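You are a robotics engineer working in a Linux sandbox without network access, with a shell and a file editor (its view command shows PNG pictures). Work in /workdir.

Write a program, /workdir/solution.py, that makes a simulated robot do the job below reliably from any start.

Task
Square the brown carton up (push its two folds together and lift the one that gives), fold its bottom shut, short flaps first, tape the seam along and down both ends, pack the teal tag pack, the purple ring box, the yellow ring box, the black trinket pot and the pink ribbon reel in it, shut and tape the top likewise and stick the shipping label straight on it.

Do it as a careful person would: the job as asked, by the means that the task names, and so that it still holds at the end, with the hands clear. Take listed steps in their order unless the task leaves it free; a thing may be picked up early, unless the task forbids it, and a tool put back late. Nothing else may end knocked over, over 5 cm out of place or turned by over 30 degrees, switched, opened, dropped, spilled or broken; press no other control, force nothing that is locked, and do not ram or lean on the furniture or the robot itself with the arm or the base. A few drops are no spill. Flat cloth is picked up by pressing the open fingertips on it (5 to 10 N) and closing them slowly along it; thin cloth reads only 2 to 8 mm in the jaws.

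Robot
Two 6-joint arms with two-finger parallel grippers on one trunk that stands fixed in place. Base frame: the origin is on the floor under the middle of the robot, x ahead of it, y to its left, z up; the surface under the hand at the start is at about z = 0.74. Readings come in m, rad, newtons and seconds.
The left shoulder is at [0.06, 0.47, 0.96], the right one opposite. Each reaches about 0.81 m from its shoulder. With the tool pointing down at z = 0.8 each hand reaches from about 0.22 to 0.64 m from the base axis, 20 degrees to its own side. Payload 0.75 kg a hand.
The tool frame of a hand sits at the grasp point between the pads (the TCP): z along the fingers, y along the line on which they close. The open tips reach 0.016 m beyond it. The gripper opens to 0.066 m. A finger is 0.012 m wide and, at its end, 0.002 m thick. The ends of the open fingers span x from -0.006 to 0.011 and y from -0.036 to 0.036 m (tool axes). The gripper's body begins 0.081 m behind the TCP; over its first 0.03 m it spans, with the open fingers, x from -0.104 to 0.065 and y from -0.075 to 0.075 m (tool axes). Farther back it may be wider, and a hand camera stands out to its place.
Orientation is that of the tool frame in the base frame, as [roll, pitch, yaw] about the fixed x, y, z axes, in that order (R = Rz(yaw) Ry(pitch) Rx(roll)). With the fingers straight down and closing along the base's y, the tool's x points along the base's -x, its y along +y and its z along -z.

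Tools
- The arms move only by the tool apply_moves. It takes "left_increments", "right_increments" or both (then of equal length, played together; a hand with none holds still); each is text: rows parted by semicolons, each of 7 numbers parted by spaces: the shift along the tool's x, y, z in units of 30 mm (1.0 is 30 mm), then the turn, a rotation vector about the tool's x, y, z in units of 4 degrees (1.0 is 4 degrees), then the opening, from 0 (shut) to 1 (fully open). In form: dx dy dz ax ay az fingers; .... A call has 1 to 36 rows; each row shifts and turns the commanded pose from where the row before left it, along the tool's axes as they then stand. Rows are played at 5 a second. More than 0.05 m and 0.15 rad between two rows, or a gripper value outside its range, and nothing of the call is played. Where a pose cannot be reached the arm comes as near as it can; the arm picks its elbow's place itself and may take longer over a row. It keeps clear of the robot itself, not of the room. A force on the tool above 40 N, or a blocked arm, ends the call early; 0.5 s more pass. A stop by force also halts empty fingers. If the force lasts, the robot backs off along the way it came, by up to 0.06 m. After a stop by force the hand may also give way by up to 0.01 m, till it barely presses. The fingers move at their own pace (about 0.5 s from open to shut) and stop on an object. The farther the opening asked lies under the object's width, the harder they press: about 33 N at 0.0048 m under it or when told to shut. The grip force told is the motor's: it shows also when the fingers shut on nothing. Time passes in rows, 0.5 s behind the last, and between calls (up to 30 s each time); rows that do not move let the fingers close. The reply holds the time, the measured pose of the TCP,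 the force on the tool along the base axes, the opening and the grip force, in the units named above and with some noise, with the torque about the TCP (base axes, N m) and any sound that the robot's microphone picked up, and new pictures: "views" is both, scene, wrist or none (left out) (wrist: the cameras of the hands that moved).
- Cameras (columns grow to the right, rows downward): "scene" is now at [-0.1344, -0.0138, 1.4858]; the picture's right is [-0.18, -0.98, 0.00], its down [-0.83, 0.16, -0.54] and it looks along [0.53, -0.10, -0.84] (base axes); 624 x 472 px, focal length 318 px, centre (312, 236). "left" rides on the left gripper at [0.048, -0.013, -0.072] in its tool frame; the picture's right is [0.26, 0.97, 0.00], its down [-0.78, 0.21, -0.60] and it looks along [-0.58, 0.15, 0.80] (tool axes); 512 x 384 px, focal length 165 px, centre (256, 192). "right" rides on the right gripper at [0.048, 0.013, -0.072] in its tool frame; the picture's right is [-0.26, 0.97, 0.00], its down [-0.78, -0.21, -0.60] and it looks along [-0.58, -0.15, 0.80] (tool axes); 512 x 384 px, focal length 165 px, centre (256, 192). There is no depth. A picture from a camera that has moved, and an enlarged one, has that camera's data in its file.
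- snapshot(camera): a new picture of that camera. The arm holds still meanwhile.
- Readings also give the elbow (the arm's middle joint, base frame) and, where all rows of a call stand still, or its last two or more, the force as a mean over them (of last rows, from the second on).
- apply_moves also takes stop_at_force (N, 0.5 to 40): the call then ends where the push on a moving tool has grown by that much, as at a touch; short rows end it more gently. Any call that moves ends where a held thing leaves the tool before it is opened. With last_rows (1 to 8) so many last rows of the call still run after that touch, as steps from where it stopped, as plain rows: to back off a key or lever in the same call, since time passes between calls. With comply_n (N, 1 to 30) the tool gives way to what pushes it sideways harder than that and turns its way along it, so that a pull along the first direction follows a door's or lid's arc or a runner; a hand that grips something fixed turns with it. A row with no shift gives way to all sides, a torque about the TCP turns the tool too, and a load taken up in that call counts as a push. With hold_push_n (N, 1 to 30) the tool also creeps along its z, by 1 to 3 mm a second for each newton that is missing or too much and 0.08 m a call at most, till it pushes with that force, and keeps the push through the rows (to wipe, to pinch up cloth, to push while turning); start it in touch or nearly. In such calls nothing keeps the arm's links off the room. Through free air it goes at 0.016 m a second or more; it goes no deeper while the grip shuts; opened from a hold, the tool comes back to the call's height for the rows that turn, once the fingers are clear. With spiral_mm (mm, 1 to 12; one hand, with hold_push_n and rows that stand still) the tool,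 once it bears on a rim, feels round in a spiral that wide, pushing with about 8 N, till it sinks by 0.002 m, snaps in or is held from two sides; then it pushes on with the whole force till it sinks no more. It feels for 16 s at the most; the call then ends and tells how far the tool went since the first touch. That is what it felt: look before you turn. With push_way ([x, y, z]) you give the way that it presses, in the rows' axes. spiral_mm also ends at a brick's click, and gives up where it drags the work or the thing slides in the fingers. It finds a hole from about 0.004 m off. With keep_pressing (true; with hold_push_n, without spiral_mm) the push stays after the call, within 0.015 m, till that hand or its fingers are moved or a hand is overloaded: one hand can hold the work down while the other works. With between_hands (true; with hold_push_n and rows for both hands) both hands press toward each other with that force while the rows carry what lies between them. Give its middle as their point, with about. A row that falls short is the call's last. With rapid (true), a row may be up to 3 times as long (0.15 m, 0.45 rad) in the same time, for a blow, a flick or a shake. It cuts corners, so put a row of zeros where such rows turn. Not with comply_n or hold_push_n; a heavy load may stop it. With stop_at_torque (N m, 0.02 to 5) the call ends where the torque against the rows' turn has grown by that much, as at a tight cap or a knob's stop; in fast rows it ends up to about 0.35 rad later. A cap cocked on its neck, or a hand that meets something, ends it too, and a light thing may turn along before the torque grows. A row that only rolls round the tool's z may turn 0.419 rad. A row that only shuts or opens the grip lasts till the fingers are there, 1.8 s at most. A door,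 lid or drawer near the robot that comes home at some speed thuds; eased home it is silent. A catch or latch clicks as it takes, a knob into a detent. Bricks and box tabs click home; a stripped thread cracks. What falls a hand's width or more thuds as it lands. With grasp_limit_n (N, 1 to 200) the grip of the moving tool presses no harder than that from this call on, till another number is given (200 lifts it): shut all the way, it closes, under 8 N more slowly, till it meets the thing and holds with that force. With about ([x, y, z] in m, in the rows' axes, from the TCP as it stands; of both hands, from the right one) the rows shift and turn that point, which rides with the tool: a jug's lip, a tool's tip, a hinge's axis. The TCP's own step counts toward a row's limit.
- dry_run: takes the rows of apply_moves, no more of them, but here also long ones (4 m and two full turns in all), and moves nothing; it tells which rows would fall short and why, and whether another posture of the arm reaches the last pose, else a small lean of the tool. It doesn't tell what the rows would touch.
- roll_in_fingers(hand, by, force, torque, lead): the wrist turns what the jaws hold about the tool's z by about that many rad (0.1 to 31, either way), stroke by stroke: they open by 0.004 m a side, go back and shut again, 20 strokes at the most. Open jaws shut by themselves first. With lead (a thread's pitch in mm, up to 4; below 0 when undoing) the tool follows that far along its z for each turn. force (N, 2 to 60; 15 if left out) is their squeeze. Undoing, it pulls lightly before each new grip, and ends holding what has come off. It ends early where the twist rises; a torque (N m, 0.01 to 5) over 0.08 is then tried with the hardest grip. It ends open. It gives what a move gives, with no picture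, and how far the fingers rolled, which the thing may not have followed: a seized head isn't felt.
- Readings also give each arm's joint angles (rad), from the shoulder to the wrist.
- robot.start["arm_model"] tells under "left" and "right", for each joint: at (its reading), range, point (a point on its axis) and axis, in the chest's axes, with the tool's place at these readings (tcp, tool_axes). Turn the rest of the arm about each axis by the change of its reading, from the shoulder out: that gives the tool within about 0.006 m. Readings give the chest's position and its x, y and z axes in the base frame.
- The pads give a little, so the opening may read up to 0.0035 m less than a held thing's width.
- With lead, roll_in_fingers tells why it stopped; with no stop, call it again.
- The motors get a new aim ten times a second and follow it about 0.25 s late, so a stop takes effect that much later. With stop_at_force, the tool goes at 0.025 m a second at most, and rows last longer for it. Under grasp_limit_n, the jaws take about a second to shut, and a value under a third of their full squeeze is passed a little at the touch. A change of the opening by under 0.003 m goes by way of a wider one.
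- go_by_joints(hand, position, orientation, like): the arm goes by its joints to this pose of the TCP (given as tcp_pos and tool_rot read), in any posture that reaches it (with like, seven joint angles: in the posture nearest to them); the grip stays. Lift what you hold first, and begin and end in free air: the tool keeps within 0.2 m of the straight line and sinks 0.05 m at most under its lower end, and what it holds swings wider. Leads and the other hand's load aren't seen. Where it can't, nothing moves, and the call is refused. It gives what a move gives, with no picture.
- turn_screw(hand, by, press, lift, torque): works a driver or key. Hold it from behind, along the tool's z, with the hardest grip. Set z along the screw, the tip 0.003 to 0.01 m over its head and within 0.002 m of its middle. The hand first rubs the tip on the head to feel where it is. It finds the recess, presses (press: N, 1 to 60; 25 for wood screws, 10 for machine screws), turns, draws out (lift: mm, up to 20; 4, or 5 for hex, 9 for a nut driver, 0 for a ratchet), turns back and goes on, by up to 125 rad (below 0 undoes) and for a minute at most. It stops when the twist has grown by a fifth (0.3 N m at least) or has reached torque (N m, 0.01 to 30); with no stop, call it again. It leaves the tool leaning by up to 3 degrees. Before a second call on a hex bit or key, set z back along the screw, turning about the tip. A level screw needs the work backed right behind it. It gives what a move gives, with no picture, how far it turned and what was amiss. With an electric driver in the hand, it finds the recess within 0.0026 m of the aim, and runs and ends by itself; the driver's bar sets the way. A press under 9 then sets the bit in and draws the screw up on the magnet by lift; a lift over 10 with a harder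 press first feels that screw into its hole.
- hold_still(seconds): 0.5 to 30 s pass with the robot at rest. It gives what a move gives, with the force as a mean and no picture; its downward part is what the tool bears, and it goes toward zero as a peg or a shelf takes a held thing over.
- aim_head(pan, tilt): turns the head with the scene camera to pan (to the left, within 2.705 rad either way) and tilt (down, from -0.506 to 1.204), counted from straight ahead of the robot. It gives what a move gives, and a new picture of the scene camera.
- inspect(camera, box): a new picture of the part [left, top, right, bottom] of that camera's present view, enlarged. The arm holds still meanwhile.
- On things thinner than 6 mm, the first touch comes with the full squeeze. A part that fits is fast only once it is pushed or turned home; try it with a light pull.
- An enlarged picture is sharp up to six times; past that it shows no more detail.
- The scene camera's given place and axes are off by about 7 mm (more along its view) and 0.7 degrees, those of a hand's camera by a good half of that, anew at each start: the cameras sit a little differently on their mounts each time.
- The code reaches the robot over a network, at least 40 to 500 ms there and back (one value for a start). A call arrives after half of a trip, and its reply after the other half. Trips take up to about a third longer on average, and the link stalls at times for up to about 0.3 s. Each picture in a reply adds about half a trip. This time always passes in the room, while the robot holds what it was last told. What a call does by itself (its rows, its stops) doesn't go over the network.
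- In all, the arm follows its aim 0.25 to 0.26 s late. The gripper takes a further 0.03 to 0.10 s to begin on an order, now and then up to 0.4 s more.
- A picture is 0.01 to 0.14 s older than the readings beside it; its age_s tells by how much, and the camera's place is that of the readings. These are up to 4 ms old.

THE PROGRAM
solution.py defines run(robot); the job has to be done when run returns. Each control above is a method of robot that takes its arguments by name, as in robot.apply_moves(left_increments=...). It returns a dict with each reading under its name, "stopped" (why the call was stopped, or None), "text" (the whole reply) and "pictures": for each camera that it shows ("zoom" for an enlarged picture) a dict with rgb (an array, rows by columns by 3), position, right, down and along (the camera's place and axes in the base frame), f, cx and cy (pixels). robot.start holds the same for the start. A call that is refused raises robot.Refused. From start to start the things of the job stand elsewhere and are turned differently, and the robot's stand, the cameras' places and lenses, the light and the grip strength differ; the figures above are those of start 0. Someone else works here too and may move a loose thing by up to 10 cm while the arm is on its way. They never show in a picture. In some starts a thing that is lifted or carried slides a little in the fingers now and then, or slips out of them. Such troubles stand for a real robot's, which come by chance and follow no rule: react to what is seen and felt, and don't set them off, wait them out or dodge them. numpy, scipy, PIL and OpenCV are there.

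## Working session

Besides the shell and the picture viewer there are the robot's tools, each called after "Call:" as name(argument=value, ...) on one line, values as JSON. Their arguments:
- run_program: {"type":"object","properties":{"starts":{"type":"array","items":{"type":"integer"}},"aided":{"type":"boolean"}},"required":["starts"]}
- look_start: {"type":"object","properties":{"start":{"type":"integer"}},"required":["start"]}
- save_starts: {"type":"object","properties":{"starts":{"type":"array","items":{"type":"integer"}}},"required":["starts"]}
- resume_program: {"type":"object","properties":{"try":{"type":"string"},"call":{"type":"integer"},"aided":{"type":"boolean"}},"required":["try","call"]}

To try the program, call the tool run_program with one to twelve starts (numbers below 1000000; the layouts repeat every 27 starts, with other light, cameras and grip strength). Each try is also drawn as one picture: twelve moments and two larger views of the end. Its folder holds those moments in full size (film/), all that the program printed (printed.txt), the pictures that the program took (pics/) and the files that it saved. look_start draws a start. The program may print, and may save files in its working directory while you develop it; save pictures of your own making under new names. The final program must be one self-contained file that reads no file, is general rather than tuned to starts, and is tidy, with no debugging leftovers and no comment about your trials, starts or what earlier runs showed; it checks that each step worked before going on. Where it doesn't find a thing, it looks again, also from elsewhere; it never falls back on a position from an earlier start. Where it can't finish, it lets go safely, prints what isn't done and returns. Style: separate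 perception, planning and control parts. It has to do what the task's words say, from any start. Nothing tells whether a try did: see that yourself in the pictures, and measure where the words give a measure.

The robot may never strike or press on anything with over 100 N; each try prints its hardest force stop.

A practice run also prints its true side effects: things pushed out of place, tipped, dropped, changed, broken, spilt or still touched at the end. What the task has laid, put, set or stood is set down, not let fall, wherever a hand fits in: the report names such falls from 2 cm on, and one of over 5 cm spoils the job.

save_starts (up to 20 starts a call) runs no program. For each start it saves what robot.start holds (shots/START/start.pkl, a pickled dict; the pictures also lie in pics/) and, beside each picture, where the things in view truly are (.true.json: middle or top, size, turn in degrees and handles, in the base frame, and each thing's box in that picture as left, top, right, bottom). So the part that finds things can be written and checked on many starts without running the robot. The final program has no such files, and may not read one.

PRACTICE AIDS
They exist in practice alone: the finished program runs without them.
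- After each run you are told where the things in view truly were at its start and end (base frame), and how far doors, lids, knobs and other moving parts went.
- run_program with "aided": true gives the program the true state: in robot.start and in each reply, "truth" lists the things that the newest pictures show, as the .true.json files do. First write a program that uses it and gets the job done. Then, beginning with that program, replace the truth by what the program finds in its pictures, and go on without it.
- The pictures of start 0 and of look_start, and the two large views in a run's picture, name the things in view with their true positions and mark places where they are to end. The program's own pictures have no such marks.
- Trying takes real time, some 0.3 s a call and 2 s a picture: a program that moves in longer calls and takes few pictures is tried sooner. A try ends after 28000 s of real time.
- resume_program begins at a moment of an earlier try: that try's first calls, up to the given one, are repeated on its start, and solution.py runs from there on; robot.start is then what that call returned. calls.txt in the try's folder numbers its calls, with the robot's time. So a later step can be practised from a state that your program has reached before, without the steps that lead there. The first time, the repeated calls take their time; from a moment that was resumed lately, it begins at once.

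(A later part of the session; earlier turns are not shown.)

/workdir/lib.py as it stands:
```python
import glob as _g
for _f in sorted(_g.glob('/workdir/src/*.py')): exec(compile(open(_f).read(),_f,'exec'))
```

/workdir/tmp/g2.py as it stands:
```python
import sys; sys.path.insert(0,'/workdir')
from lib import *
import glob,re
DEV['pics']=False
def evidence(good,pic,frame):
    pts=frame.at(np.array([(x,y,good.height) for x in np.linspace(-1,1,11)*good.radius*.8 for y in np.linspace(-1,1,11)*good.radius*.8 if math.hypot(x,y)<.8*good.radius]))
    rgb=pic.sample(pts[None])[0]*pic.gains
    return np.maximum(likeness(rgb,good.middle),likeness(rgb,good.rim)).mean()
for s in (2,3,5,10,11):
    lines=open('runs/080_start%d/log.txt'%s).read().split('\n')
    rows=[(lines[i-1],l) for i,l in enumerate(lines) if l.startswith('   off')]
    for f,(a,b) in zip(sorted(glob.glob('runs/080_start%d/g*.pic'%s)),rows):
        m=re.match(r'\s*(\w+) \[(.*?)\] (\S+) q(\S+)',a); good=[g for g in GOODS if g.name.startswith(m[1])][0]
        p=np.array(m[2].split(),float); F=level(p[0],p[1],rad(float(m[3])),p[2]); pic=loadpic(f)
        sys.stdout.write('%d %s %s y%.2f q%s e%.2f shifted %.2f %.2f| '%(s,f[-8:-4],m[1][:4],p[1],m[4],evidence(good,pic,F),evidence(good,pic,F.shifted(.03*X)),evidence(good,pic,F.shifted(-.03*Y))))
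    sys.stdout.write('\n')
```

Call:
run_program(starts=[1,2,5,7,9,10], aided=true)

```text
start 1: the program crashed; ended at 94 s after 59 calls; force stops 0; side effects: none; picture: runs/084_start1/film.png
truly, at the start (base frame, m): brown carton middle [0.441, -0.111, 0.742], turned -62.0 degrees; teal tag pack middle [0.533, 0.158, 0.76], turned -90.0 degrees; brown carton inside top [0.406, -0.13, 0.818], turned -62.0 degrees; purple ring box middle [0.362, 0.207, 0.768], turned -90.0 degrees; yellow ring box middle [0.362, 0.107, 0.768], turned -90.0 degrees; black trinket pot middle [0.449, 0.208, 0.771], turned -90.0 degrees; pink ribbon reel middle [0.449, 0.108, 0.761], turned -90.0 degrees; shipping label middle [0.657, 0.11, 0.815], turned -68.0 degrees; brown carton left bottom flap middle [0.354, -0.118, 0.748], turned to 0.0 degrees (shut 90.0, open 0.0); brown carton front bottom flap middle [0.367, -0.151, 0.742], turned to 0.0 degrees (shut 90.0, open 0.0); brown carton left wall middle [0.424, -0.08, 0.748], turned to 2.0 degrees (shut 90.0, open 0.0); brown carton left top flap middle [0.495, -0.043, 0.748], turned to 0.0 degrees (shut 90.0, open 0.0); black work board middle [0.447, 0.158, 0.744], turned -90.0 degrees; brown carton front top flap middle [0.515, -0.072, 0.742], turned to 0.0 degrees (shut 90.0, open 0.0); brown carton back bottom flap middle [0.437, -0.283, 0.751], turned to 0.0 degrees (shut 90.0, open 0.0); brown carton back wall middle [0.511, -0.244, 0.751], turned to 178.0 degrees (shut 90.0, open 0.0)
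truly, at the end (base frame, m): brown carton middle [0.441, -0.111, 0.742], turned -62.0 degrees; teal tag pack middle [0.533, 0.158, 0.76], turned -90.0 degrees; brown carton inside top [0.406, -0.13, 0.818], turned -62.0 degrees; purple ring box middle [0.362, 0.207, 0.768], turned -90.0 degrees; yellow ring box middle [0.362, 0.107, 0.768], turned -90.0 degrees; black trinket pot middle [0.449, 0.208, 0.771], turned -90.0 degrees; pink ribbon reel middle [0.449, 0.108, 0.761], turned -90.0 degrees; shipping label middle [0.657, 0.11, 0.815], turned -68.0 degrees; white floor liner middle [0.474, -0.403, 0.562], turned -90.0 degrees; brown carton right bottom flap middle [0.457, -0.312, 0.744], turned to -0.0 degrees (shut 90.0, open 0.0); brown carton back bottom flap middle [0.437, -0.283, 0.751], turned to 0.0 degrees (shut 90.0, open 0.0); teal t-shirt middle [0.634, -0.67, 0.764]
truly, parts that move: brown carton left bottom flap turns from 90 (shut) to 0 (open) degrees: 0 at the start, 0 to 0 on the way, 0 at the end; brown carton front bottom flap turns from 90 (shut) to 0 (open) degrees: 0 at the start, 0 to 0 on the way, 0 at the end; brown carton left wall turns from 90 (shut) to 0 (open) degrees: 2 at the start, 2 to 2 on the way, 2 at the end; brown carton left top flap turns from 90 (shut) to 0 (open) degrees: 0 at the start, 0 to 0 on the way, 0 at the end; brown carton front top flap turns from 90 (shut) to 0 (open) degrees: 0 at the start, 0 to 0 on the way, 0 at the end; brown carton back bottom flap turns from 90 (shut) to 0 (open) degrees: 0 at the start, 0 to 0 on the way, 0 at the end; brown carton back wall turns from 90 (shut) to 0 (open) degrees: 178 at the start, 178 to 178 on the way, 178 at the end; brown carton back top flap turns from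 90 (shut) to 0 (open) degrees: 0 at the start, 0 to 0 on the way, 0 at the end
ALL DONE
Traceback (most recent call last):
  File "solution.py", line 2691, in run
    ok = job.persist(job.stow_gun, 3)
  File "solution.py", line 1622, in persist
    self.mark()  # DEV
    ~~~~~~~~~^^
  File "solution.py", line 2533, in mark
    pickle.dump(plain(st), open('ck_%04d%s.pkl' % (DEV['n'], tag), 'wb'))
    ~~~~~~~~~~~^^^^^^^^^^^^^^^^^^^^^^^^^^^^^^^^^^^^^^^^^^^^^^^^^^^^^^^^^^
AttributeError: Can't get local object 'run.<locals>.fetching'

start 2: the program crashed; ended at 97 s after 60 calls; force stops 0; side effects: none; picture: runs/084_start2/film.png
truly, at the start (base frame, m): teal tag pack middle [0.377, 0.068, 0.76], turned 177.0 degrees; brown carton inside top [0.423, -0.145, 0.818], turned -116.0 degrees; purple ring box middle [0.435, 0.236, 0.768], turned 177.0 degrees; yellow ring box middle [0.335, 0.241, 0.768], turned 177.0 degrees; black trinket pot middle [0.431, 0.149, 0.771], turned 177.0 degrees; pink ribbon reel middle [0.331, 0.154, 0.761], turned 177.0 degrees; shipping label middle [0.59, 0.075, 0.815], turned -90.0 degrees; brown carton front bottom flap middle [0.383, -0.126, 0.742], turned to 0.0 degrees (shut 90.0, open 0.0); brown carton back bottom flap middle [0.317, -0.261, 0.751], turned to 0.0 degrees (shut 90.0, open 0.0); brown carton left bottom flap middle [0.402, -0.096, 0.748], turned to 0.0 degrees (shut 90.0, open 0.0); brown carton back wall middle [0.393, -0.297, 0.751], turned to 178.0 degrees (shut 90.0, open 0.0); brown carton left wall middle [0.474, -0.131, 0.748], turned to 2.0 degrees (shut 90.0, open 0.0); brown carton front top flap middle [0.534, -0.199, 0.742], turned to 0.0 degrees (shut 90.0, open 0.0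); brown carton left top flap middle [0.545, -0.166, 0.748], turned to 0.0 degrees (shut 90.0, open 0.0); brown carton back top flap middle [0.468, -0.334, 0.751], turned to 0.0 degrees (shut 90.0, open 0.0); black work board middle [0.381, 0.154, 0.744], turned 177.0 degrees
truly, at the end (base frame, m): teal tag pack middle [0.377, 0.068, 0.76], turned 177.0 degrees; brown carton inside top [0.423, -0.145, 0.819], turned -116.0 degrees; purple ring box middle [0.435, 0.236, 0.768], turned 177.0 degrees; yellow ring box middle [0.335, 0.241, 0.768], turned 177.0 degrees; black trinket pot middle [0.431, 0.149, 0.771], turned 177.0 degrees; pink ribbon reel middle [0.331, 0.154, 0.761], turned 177.0 degrees; shipping label middle [0.59, 0.075, 0.815], turned -90.0 degrees; brown carton right bottom flap middle [0.306, -0.294, 0.745], turned to 0.3 degrees (shut 90.0, open 0.0); brown carton right wall middle [0.377, -0.329, 0.744], turned to 2.0 degrees (shut 90.0, open 0.0); brown carton back bottom flap middle [0.317, -0.261, 0.751], turned to 0.0 degrees (shut 90.0, open 0.0); brown carton back wall middle [0.393, -0.297, 0.751], turned to 178.0 degrees (shut 90.0, open 0.0); brown carton right top flap middle [0.449, -0.364, 0.744], turned to -0.1 degrees (shut 90.0, open 0.0); brown carton back top flap middle [0.468, -0.334, 0.75], turned to 0.5 degrees (shut 90.0, open 0.0); red tape gun middle [0.566, -0.299, 0.799], turned 162.0 degrees; brown carton front bottom flap middle [0.383, -0.126, 0.742], turned to 0.2 degrees (shut 90.0, open 0.0); brown carton left bottom flap middle [0.402, -0.096, 0.748], turned to 0.0 degrees (shut 90.0, open 0.0)
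truly, parts that move: brown carton front bottom flap turns from 90 (shut) to 0 (open) degrees: 0 at the start, 0 to 0.2 on the way, 0.2 at the end; brown carton back bottom flap turns from 90 (shut) to 0 (open) degrees: 0 at the start, 0 to 0 on the way, 0 at the end; brown carton left bottom flap turns from 90 (shut) to 0 (open) degrees: 0 at the start, 0 to 0 on the way, 0 at the end; brown carton back wall turns from 90 (shut) to 0 (open) degrees: 178 at the start, 178 to 178 on the way, 178 at the end; brown carton left wall turns from 90 (shut) to 0 (open) degrees: 2 at the start, 2 to 2 on the way, 2 at the end; brown carton front top flap turns from 90 (shut) to 0 (open) degrees: 0 at the start, 0 to 0.4 on the way, 0.4 at the end; brown carton left top flap turns from 90 (shut) to 0 (open) degrees: 0 at the start, 0 to 0 on the way, -0 at the end; brown carton back top flap turns from 90 (shut) to 0 (open) degrees: 0 at the start, 0 to 0.5 on the way, 0.5 at the end
ALL DONE
Traceback (most recent call last):
  File "solution.py", line 2691, in run
    ok = job.persist(job.stow_gun, 3)
  File "solution.py", line 1622, in persist
    self.mark()  # DEV
    ~~~~~~~~~^^
  File "solution.py", line 2533, in mark
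    pickle.dump(plain(st), open('ck_%04d%s.pkl' % (DEV['n'], tag), 'wb'))
    ~~~~~~~~~~~^^^^^^^^^^^^^^^^^^^^^^^^^^^^^^^^^^^^^^^^^^^^^^^^^^^^^^^^^^
AttributeError: Can't get local object 'run.<locals>.fetching'

start 5: the program crashed; ended at 100 s after 61 calls; force stops 0; side effects: none; picture: runs/084_start5/film.png
truly, at the start (base frame, m): brown carton middle [0.475, -0.043, 0.742], turned -119.0 degrees; teal tag pack middle [0.49, 0.212, 0.76], turned -90.0 degrees; brown carton inside top [0.441, -0.024, 0.818], turned -119.0 degrees; purple ring box middle [0.319, 0.262, 0.768], turned -90.0 degrees; yellow ring box middle [0.319, 0.162, 0.768], turned -90.0 degrees; black trinket pot middle [0.406, 0.262, 0.771], turned -90.0 degrees; pink ribbon reel middle [0.406, 0.162, 0.761], turned -90.0 degrees; shipping label middle [0.597, 0.226, 0.815], turned -97.0 degrees; brown carton back bottom flap middle [0.33, -0.134, 0.751], turned to 0.0 degrees (shut 90.0, open 0.0); black work board middle [0.404, 0.212, 0.744], turned -90.0 degrees; brown carton back wall middle [0.404, -0.174, 0.751], turned to 178.0 degrees (shut 90.0, open 0.0); brown carton front bottom flap middle [0.402, -0.003, 0.742], turned to 0.0 degrees (shut 90.0, open 0.0); brown carton left bottom flap middle [0.422, 0.026, 0.748], turned to 0.0 degrees (shut 90.0, open 0.0); brown carton left wall middle [0.492, -0.012, 0.748], turned to 2.0 degrees (shut 90.0, open 0.0); yellow t-shirt middle [0.586, 0.399, 0.773]; brown carton back top flap middle [0.477, -0.215, 0.751], turned to 0.0 degrees (shut 90.0, open 0.0)
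truly, at the end (base frame, m): teal tag pack middle [0.49, 0.212, 0.76], turned -90.0 degrees; brown carton inside top [0.441, -0.024, 0.818], turned -119.0 degrees; purple ring box middle [0.319, 0.262, 0.768], turned -90.0 degrees; yellow ring box middle [0.319, 0.162, 0.768], turned -90.0 degrees; black trinket pot middle [0.406, 0.262, 0.771], turned -90.0 degrees; pink ribbon reel middle [0.406, 0.162, 0.761], turned -90.0 degrees; shipping label middle [0.597, 0.226, 0.815], turned -97.0 degrees; brown carton back wall middle [0.404, -0.174, 0.751], turned to 178.0 degrees (shut 90.0, open 0.0); brown carton back bottom flap middle [0.33, -0.134, 0.751], turned to 0.0 degrees (shut 90.0, open 0.0); brown carton back top flap middle [0.477, -0.215, 0.751], turned to 0.0 degrees (shut 90.0, open 0.0); brown carton front bottom flap middle [0.402, -0.003, 0.742], turned to 0.0 degrees (shut 90.0, open 0.0); red tape gun middle [0.575, -0.292, 0.789], turned -108.0 degrees; brown carton left wall middle [0.492, -0.012, 0.748], turned to 2.0 degrees (shut 90.0, open 0.0); brown carton left bottom flap middle [0.422, 0.026, 0.748], turned to 0.0 degrees (shut 90.0, open 0.0); brown carton left top flap middle [0.562, -0.05, 0.748], turned to 0.0 degrees (shut 90.0, open 0.0); leaflet middle [0.747, -0.108, 0.873], turned -87.0 degrees
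truly, parts that move: brown carton back bottom flap turns from 90 (shut) to 0 (open) degrees: 0 at the start, 0 to 0 on the way, 0 at the end; brown carton back wall turns from 90 (shut) to 0 (open) degrees: 178 at the start, 178 to 178 on the way, 178 at the end; brown carton front bottom flap turns from 90 (shut) to 0 (open) degrees: 0 at the start, 0 to 0 on the way, 0 at the end; brown carton left bottom flap turns from 90 (shut) to 0 (open) degrees: 0 at the start, 0 to 0 on the way, 0 at the end; brown carton left wall turns from 90 (shut) to 0 (open) degrees: 2 at the start, 2 to 2 on the way, 2 at the end; brown carton back top flap turns from 90 (shut) to 0 (open) degrees: 0 at the start, 0 to 0 on the way, 0 at the end; brown carton front top flap turns from 90 (shut) to 0 (open) degrees: 0 at the start, 0 to 0 on the way, 0 at the end; brown carton left top flap turns from 90 (shut) to 0 (open) degrees: 0 at the start, 0 to 0 on the way, 0 at the end
ALL DONE
Traceback (most recent call last):
  File "solution.py", line 2691, in run
    ok = job.persist(job.stow_gun, 3)
  File "solution.py", line 1622, in persist
    self.mark()  # DEV
    ~~~~~~~~~^^
  File "solution.py", line 2533, in mark
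    pickle.dump(plain(st), open('ck_%04d%s.pkl' % (DEV['n'], tag), 'wb'))
    ~~~~~~~~~~~^^^^^^^^^^^^^^^^^^^^^^^^^^^^^^^^^^^^^^^^^^^^^^^^^^^^^^^^^^
AttributeError: Can't get local object 'run.<locals>.fetching'

start 7: the program crashed; ended at 100 s after 58 calls; force stops 0; side effects: none; picture: runs/084_start7/film.png
truly, at the start (base frame, m): brown carton middle [0.419, -0.052, 0.742], turned -85.0 degrees; teal tag pack middle [0.54, 0.212, 0.76], turned -90.0 degrees; brown carton inside top [0.379, -0.055, 0.818], turned -85.0 degrees; purple ring box middle [0.369, 0.262, 0.768], turned -90.0 degrees; yellow ring box middle [0.369, 0.162, 0.768], turned -90.0 degrees; black trinket pot middle [0.456, 0.262, 0.771], turned -90.0 degrees; pink ribbon reel middle [0.456, 0.162, 0.761], turned -90.0 degrees; shipping label middle [0.66, 0.194, 0.815], turned -89.0 degrees; brown carton left bottom flap middle [0.336, -0.023, 0.748], turned to 0.0 degrees (shut 90.0, open 0.0); brown carton front bottom flap middle [0.335, -0.058, 0.742], turned to 0.0 degrees (shut 90.0, open 0.0); black work board middle [0.454, 0.212, 0.744], turned -90.0 degrees; brown carton left wall middle [0.416, -0.017, 0.748], turned to 2.0 degrees (shut 90.0, open 0.0); brown carton back bottom flap middle [0.347, -0.208, 0.751], turned to 0.0 degrees (shut 90.0, open 0.0); brown carton back wall middle [0.431, -0.201, 0.751], turned to 178.0 degrees (shut 90.0, open 0.0); brown carton left top flap middle [0.496, -0.01, 0.748], turned to 0.0 degrees (shut 90.0, open 0.0); brown carton front top flap middle [0.502, -0.045, 0.742], turned to 0.0 degrees (shut 90.0, open 0.0)
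truly, at the end (base frame, m): brown carton middle [0.418, -0.05, 0.742], turned -85.0 degrees; teal tag pack middle [0.54, 0.212, 0.76], turned -90.0 degrees; brown carton inside top [0.378, -0.054, 0.819], turned -85.0 degrees; purple ring box middle [0.369, 0.262, 0.768], turned -90.0 degrees; yellow ring box middle [0.369, 0.162, 0.768], turned -90.0 degrees; black trinket pot middle [0.456, 0.262, 0.771], turned -90.0 degrees; pink ribbon reel middle [0.456, 0.162, 0.761], turned -90.0 degrees; shipping label middle [0.66, 0.194, 0.815], turned -89.0 degrees; brown carton right bottom flap middle [0.354, -0.242, 0.744], turned to -0.0 degrees (shut 90.0, open 0.0); brown carton back bottom flap middle [0.347, -0.207, 0.751], turned to 0.1 degrees (shut 90.0, open 0.0); brown carton right wall middle [0.433, -0.235, 0.744], turned to 2.0 degrees (shut 90.0, open 0.0); red tape gun middle [0.525, -0.392, 0.769], turned -95.0 degrees; brown carton back wall middle [0.43, -0.2, 0.751], turned to 178.0 degrees (shut 90.0, open 0.0); brown carton back top flap middle [0.514, -0.193, 0.75], turned to 0.5 degrees (shut 90.0, open 0.0); brown carton front bottom flap middle [0.334, -0.057, 0.742], turned to 0.0 degrees (shut 90.0, open 0.0); brown carton left bottom flap middle [0.335, -0.022, 0.749], turned to 0.2 degrees (shut 90.0, open 0.0)
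truly, parts that move: brown carton left bottom flap turns from 90 (shut) to 0 (open) degrees: 0 at the start, 0 to 0.2 on the way, 0.2 at the end; brown carton front bottom flap turns from 90 (shut) to 0 (open) degrees: 0 at the start, 0 to 0 on the way, 0 at the end; brown carton left wall turns from 90 (shut) to 0 (open) degrees: 2 at the start, 2 to 2 on the way, 2 at the end; brown carton back bottom flap turns from 90 (shut) to 0 (open) degrees: 0 at the start, 0 to 0.1 on the way, 0.1 at the end; brown carton back wall turns from 90 (shut) to 0 (open) degrees: 178 at the start, 178 to 178 on the way, 178 at the end; brown carton left top flap turns from 90 (shut) to 0 (open) degrees: 0 at the start, 0 to 0 on the way, 0 at the end; brown carton front top flap turns from 90 (shut) to 0 (open) degrees: 0 at the start, 0 to 0 on the way, 0 at the end; brown carton back top flap turns from 90 (shut) to 0 (open) degrees: 0 at the start, 0 to 0.5 on the way, 0.5 at the end
ALL DONE
Traceback (most recent call last):
  File "solution.py", line 2691, in run
    ok = job.persist(job.stow_gun, 3)
  File "solution.py", line 1622, in persist
    self.mark()  # DEV
    ~~~~~~~~~^^
  File "solution.py", line 2533, in mark
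    pickle.dump(plain(st), open('ck_%04d%s.pkl' % (DEV['n'], tag), 'wb'))
    ~~~~~~~~~~~^^^^^^^^^^^^^^^^^^^^^^^^^^^^^^^^^^^^^^^^^^^^^^^^^^^^^^^^^^
AttributeError: Can't get local object 'run.<locals>.fetching'

start 9: the program crashed; ended at 90 s after 61 calls; force stops 0; side effects: none; picture: runs/084_start9/film.png
truly, at the start (base frame, m): brown carton middle [0.412, -0.042, 0.742], turned -113.0 degrees; teal tag pack middle [0.49, 0.212, 0.76], turned -90.0 degrees; brown carton inside top [0.376, -0.026, 0.818], turned -113.0 degrees; purple ring box middle [0.319, 0.262, 0.768], turned -90.0 degrees; yellow ring box middle [0.319, 0.162, 0.768], turned -90.0 degrees; black trinket pot middle [0.406, 0.262, 0.771], turned -90.0 degrees; pink ribbon reel middle [0.406, 0.162, 0.761], turned -90.0 degrees; shipping label middle [0.637, 0.219, 0.815], turned -94.0 degrees; brown carton front bottom flap middle [0.335, -0.009, 0.742], turned to 0.0 degrees (shut 90.0, open 0.0); brown carton left bottom flap middle [0.352, 0.022, 0.748], turned to 0.0 degrees (shut 90.0, open 0.0); brown carton back bottom flap middle [0.277, -0.147, 0.751], turned to 0.0 degrees (shut 90.0, open 0.0); brown carton left wall middle [0.426, -0.009, 0.748], turned to 2.0 degrees (shut 90.0, open 0.0); brown carton back wall middle [0.354, -0.18, 0.751], turned to 178.0 degrees (shut 90.0, open 0.0); black work board middle [0.404, 0.212, 0.744], turned -90.0 degrees; brown carton left top flap middle [0.499, -0.04, 0.748], turned to 0.0 degrees (shut 90.0, open 0.0); brown carton front top flap middle [0.49, -0.074, 0.742], turned to 0.0 degrees (shut 90.0, open 0.0)
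truly, at the end (base frame, m): teal tag pack middle [0.49, 0.212, 0.76], turned -90.0 degrees; brown carton inside top [0.376, -0.026, 0.818], turned -113.0 degrees; purple ring box middle [0.319, 0.262, 0.768], turned -90.0 degrees; yellow ring box middle [0.319, 0.162, 0.768], turned -90.0 degrees; black trinket pot middle [0.406, 0.262, 0.771], turned -90.0 degrees; pink ribbon reel middle [0.406, 0.162, 0.761], turned -90.0 degrees; shipping label middle [0.637, 0.219, 0.815], turned -94.0 degrees; brown carton right top flap middle [0.415, -0.243, 0.744], turned to -0.0 degrees (shut 90.0, open 0.0); brown carton back top flap middle [0.432, -0.212, 0.751], turned to 0.0 degrees (shut 90.0, open 0.0); brown carton back wall middle [0.354, -0.18, 0.751], turned to 178.0 degrees (shut 90.0, open 0.0); brown carton right bottom flap middle [0.267, -0.181, 0.744], turned to -0.0 degrees (shut 90.0, open 0.0); brown carton back bottom flap middle [0.277, -0.147, 0.751], turned to 0.0 degrees (shut 90.0, open 0.0); teal t-shirt middle [0.591, -0.621, 0.767]; brown carton front bottom flap middle [0.335, -0.009, 0.742], turned to 0.0 degrees (shut 90.0, open 0.0); brown carton left top flap middle [0.499, -0.04, 0.748], turned to 0.0 degrees (shut 90.0, open 0.0); brown carton left wall middle [0.426, -0.009, 0.748], turned to 2.0 degrees (shut 90.0, open 0.0)
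truly, parts that move: brown carton front bottom flap turns from 90 (shut) to 0 (open) degrees: 0 at the start, 0 to 0 on the way, 0 at the end; brown carton left bottom flap turns from 90 (shut) to 0 (open) degrees: 0 at the start, 0 to 0 on the way, 0 at the end; brown carton back bottom flap turns from 90 (shut) to 0 (open) degrees: 0 at the start, 0 to 0 on the way, 0 at the end; brown carton left wall turns from 90 (shut) to 0 (open) degrees: 2 at the start, 2 to 2 on the way, 2 at the end; brown carton back wall turns from 90 (shut) to 0 (open) degrees: 178 at the start, 178 to 178 on the way, 178 at the end; brown carton left top flap turns from 90 (shut) to 0 (open) degrees: 0 at the start, 0 to 0 on the way, 0 at the end; brown carton front top flap turns from 90 (shut) to 0 (open) degrees: 0 at the start, 0 to 0 on the way, 0 at the end; brown carton back top flap turns from 90 (shut) to 0 (open) degrees: 0 at the start, 0 to 0 on the way, 0 at the end
ALL DONE
Traceback (most recent call last):
  File "solution.py", line 2691, in run
    ok = job.persist(job.stow_gun, 3)
  File "solution.py", line 1622, in persist
    self.mark()  # DEV
    ~~~~~~~~~^^
  File "solution.py", line 2533, in mark
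    pickle.dump(plain(st), open('ck_%04d%s.pkl' % (DEV['n'], tag), 'wb'))
    ~~~~~~~~~~~^^^^^^^^^^^^^^^^^^^^^^^^^^^^^^^^^^^^^^^^^^^^^^^^^^^^^^^^^^
AttributeError: Can't get local object 'run.<locals>.fetching'

start 10: the program crashed; ended at 124 s after 61 calls; force stops 0; side effects: none; picture: runs/084_start10/film.png
truly, at the start (base frame, m): brown carton middle [0.37, -0.15, 0.742], turned -64.0 degrees; teal tag pack middle [0.326, 0.082, 0.76], turned 176.0 degrees; brown carton inside top [0.334, -0.168, 0.818], turned -64.0 degrees; purple ring box middle [0.388, 0.249, 0.768], turned 176.0 degrees; yellow ring box middle [0.288, 0.256, 0.768], turned 176.0 degrees; black trinket pot middle [0.381, 0.162, 0.771], turned 176.0 degrees; pink ribbon reel middle [0.282, 0.169, 0.761], turned 176.0 degrees; shipping label middle [0.57, 0.075, 0.815], turned -117.0 degrees; brown carton left bottom flap middle [0.282, -0.154, 0.748], turned to 0.0 degrees (shut 90.0, open 0.0); black work board middle [0.332, 0.168, 0.744], turned 176.0 degrees; brown carton left wall middle [0.354, -0.119, 0.748], turned to 2.0 degrees (shut 90.0, open 0.0); brown carton front bottom flap middle [0.294, -0.187, 0.742], turned to 0.0 degrees (shut 90.0, open 0.0); brown carton left top flap middle [0.426, -0.084, 0.748], turned to 0.0 degrees (shut 90.0, open 0.0); brown carton front top flap middle [0.445, -0.113, 0.742], turned to 0.0 degrees (shut 90.0, open 0.0); brown carton back bottom flap middle [0.36, -0.322, 0.751], turned to 0.0 degrees (shut 90.0, open 0.0); brown carton back wall middle [0.436, -0.285, 0.751], turned to 178.0 degrees (shut 90.0, open 0.0)
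truly, at the end (base frame, m): brown carton middle [0.369, -0.15, 0.742], turned -64.0 degrees; teal tag pack middle [0.326, 0.082, 0.76], turned 176.0 degrees; brown carton inside top [0.334, -0.167, 0.818], turned -64.0 degrees; purple ring box middle [0.388, 0.249, 0.768], turned 176.0 degrees; yellow ring box middle [0.288, 0.256, 0.768], turned 176.0 degrees; black trinket pot middle [0.381, 0.162, 0.771], turned 176.0 degrees; pink ribbon reel middle [0.282, 0.169, 0.761], turned 176.0 degrees; shipping label middle [0.57, 0.075, 0.815], turned -117.0 degrees; red tape gun middle [0.463, -0.473, 0.789], turned 117.0 degrees; brown carton back bottom flap middle [0.36, -0.321, 0.751], turned to 0.3 degrees (shut 90.0, open 0.0); brown carton back wall middle [0.435, -0.284, 0.751], turned to 178.0 degrees (shut 90.0, open 0.0); brown carton front bottom flap middle [0.294, -0.187, 0.742], turned to 0.2 degrees (shut 90.0, open 0.0)
truly, parts that move: brown carton left bottom flap turns from 90 (shut) to 0 (open) degrees: 0 at the start, 0 to 0.1 on the way, 0.1 at the end; brown carton left wall turns from 90 (shut) to 0 (open) degrees: 2 at the start, 2 to 2 on the way, 2 at the end; brown carton front bottom flap turns from 90 (shut) to 0 (open) degrees: 0 at the start, 0 to 0.2 on the way, 0.2 at the end; brown carton left top flap turns from 90 (shut) to 0 (open) degrees: 0 at the start, 0 to 0 on the way, 0 at the end; brown carton front top flap turns from 90 (shut) to 0 (open) degrees: 0 at the start, 0 to 0 on the way, 0 at the end; brown carton back bottom flap turns from 90 (shut) to 0 (open) degrees: 0 at the start, 0 to 0.3 on the way, 0.3 at the end; brown carton back wall turns from 90 (shut) to 0 (open) degrees: 178 at the start, 178 to 178 on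 the way, 178 at the end; brown carton back top flap turns from 90 (shut) to 0 (open) degrees: 0 at the start, 0 to 0 on the way, 0 at the end
ALL DONE
Traceback (most recent call last):
  File "solution.py", line 2691, in run
    ok = job.persist(job.stow_gun, 3)
  File "solution.py", line 1622, in persist
    self.mark()  # DEV
    ~~~~~~~~~^^
  File "solution.py", line 2533, in mark
    pickle.dump(plain(st), open('ck_%04d%s.pkl' % (DEV['n'], tag), 'wb'))
    ~~~~~~~~~~~^^^^^^^^^^^^^^^^^^^^^^^^^^^^^^^^^^^^^^^^^^^^^^^^^^^^^^^^^^
AttributeError: Can't get local object 'run.<locals>.fetching'
```

```bash
cd /workdir; ls; wc -l src/*.py; cat exp/g2.py; cat exp/to12.py; cat build.py
```

```text
build.py
dry.py
exp
geo.py
lg
lib.py
mont.py
old
p0000.pic
pics
py
runs
shots
solution.py
src
start0
tmp
tr.py
vt.py
   233 src/a_geom.py
   234 src/b_control.py
   217 src/c_cameras.py
   204 src/d_edges.py
   295 src/e_things.py
   336 src/m_plan.py
    61 src/n_gun.py
   905 src/p_job.py
   171 src/z_dev.py
  2656 total

def gt():
    t = T('red tape gun')
    return t and 'c%s h%s yaw %.0f tilt %.0f' % (t['centre'], t['handles'][0], t['yaw'], t['tilt'])

def run(robot):
    job = begin(robot); d = job.driver; model = ARMS['right']
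    carry_on(job, 1)
    rng = np.random.default_rng(int(1e4 * job.gun.p[0]))
    mouth = Carton('upended', 0, 0, 0).at(job.places.closing['upended']).mouth
    job.carton = find_carton(job.eyes.zoom(job.carton.walls.p, 0.3), [job.carton], 0.16, rad(45))[0]
    def fetching(poses):
        call = d.call
        def call2(n, **k):
            r = call(n, **k); a = d.right
            if n == 'apply_moves': print('   f#%d' % DEV['n'], a.pose.p.round(3), 'e', ((a.pose.p - a.aim.p) * 1000).round(), 'F', a.force.round(), 'w%.1f' % (a.width * 1000), gt())
            if a.opening > 0.03: del d.call, d.MAX_ROWS
            return r
        d.call, d.MAX_ROWS = call2, 12
    job.fetching = fetching
    for k in range(2):
        try:
            job.take_gun()
            a, b = model.carried(gun_pick(job.gun), 0.17 * Z), model.solve(job.roller.tool_for(gun_ready(mouth)))
            d.glide({'right': [a, b]})
            share = rng.uniform(0.3, 1) if k == 0 else 1
            if share < 1: d.glide({'right': a + (b - a) * share})
            else: d.go({'right': job.roller.tool_for(gun_pose(mouth, rng.uniform(-0.1, 0.1), 0.03, rng.uniform(15, 35)).shifted(-0.17 * Y))})
            print('DROP', round(share, 2), gt())
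            d.grip('right', 0.03); d.call('hold_still', seconds=2)
        except Trouble as e: print('T', e)
        job.withdraw()
        ok = job.persist(job.stow_gun, 3)
        print('STOWED' if ok else 'LOST', job.gun, gt())
        if not ok: break
def run(robot):
    carry_on(begin(robot), 12, troubles=4)
#!/usr/bin/env python3
"""build.py exp/x.py [runs/NNN/ck_tag.pkl]  -> solution.py (dev build)"""
import sys,glob,base64
src=''.join(open(f).read() for f in sorted(glob.glob('/workdir/src/*.py')))
res=None
if len(sys.argv)>2:
    res=base64.b64encode(open(glob.glob(sys.argv[2])[0],'rb').read()).decode()
src+='\nRESUME = %r\n'%res+open(sys.argv[1]).read()
open('/workdir/solution.py','w').write(src)
compile(src,'solution.py','exec')
```

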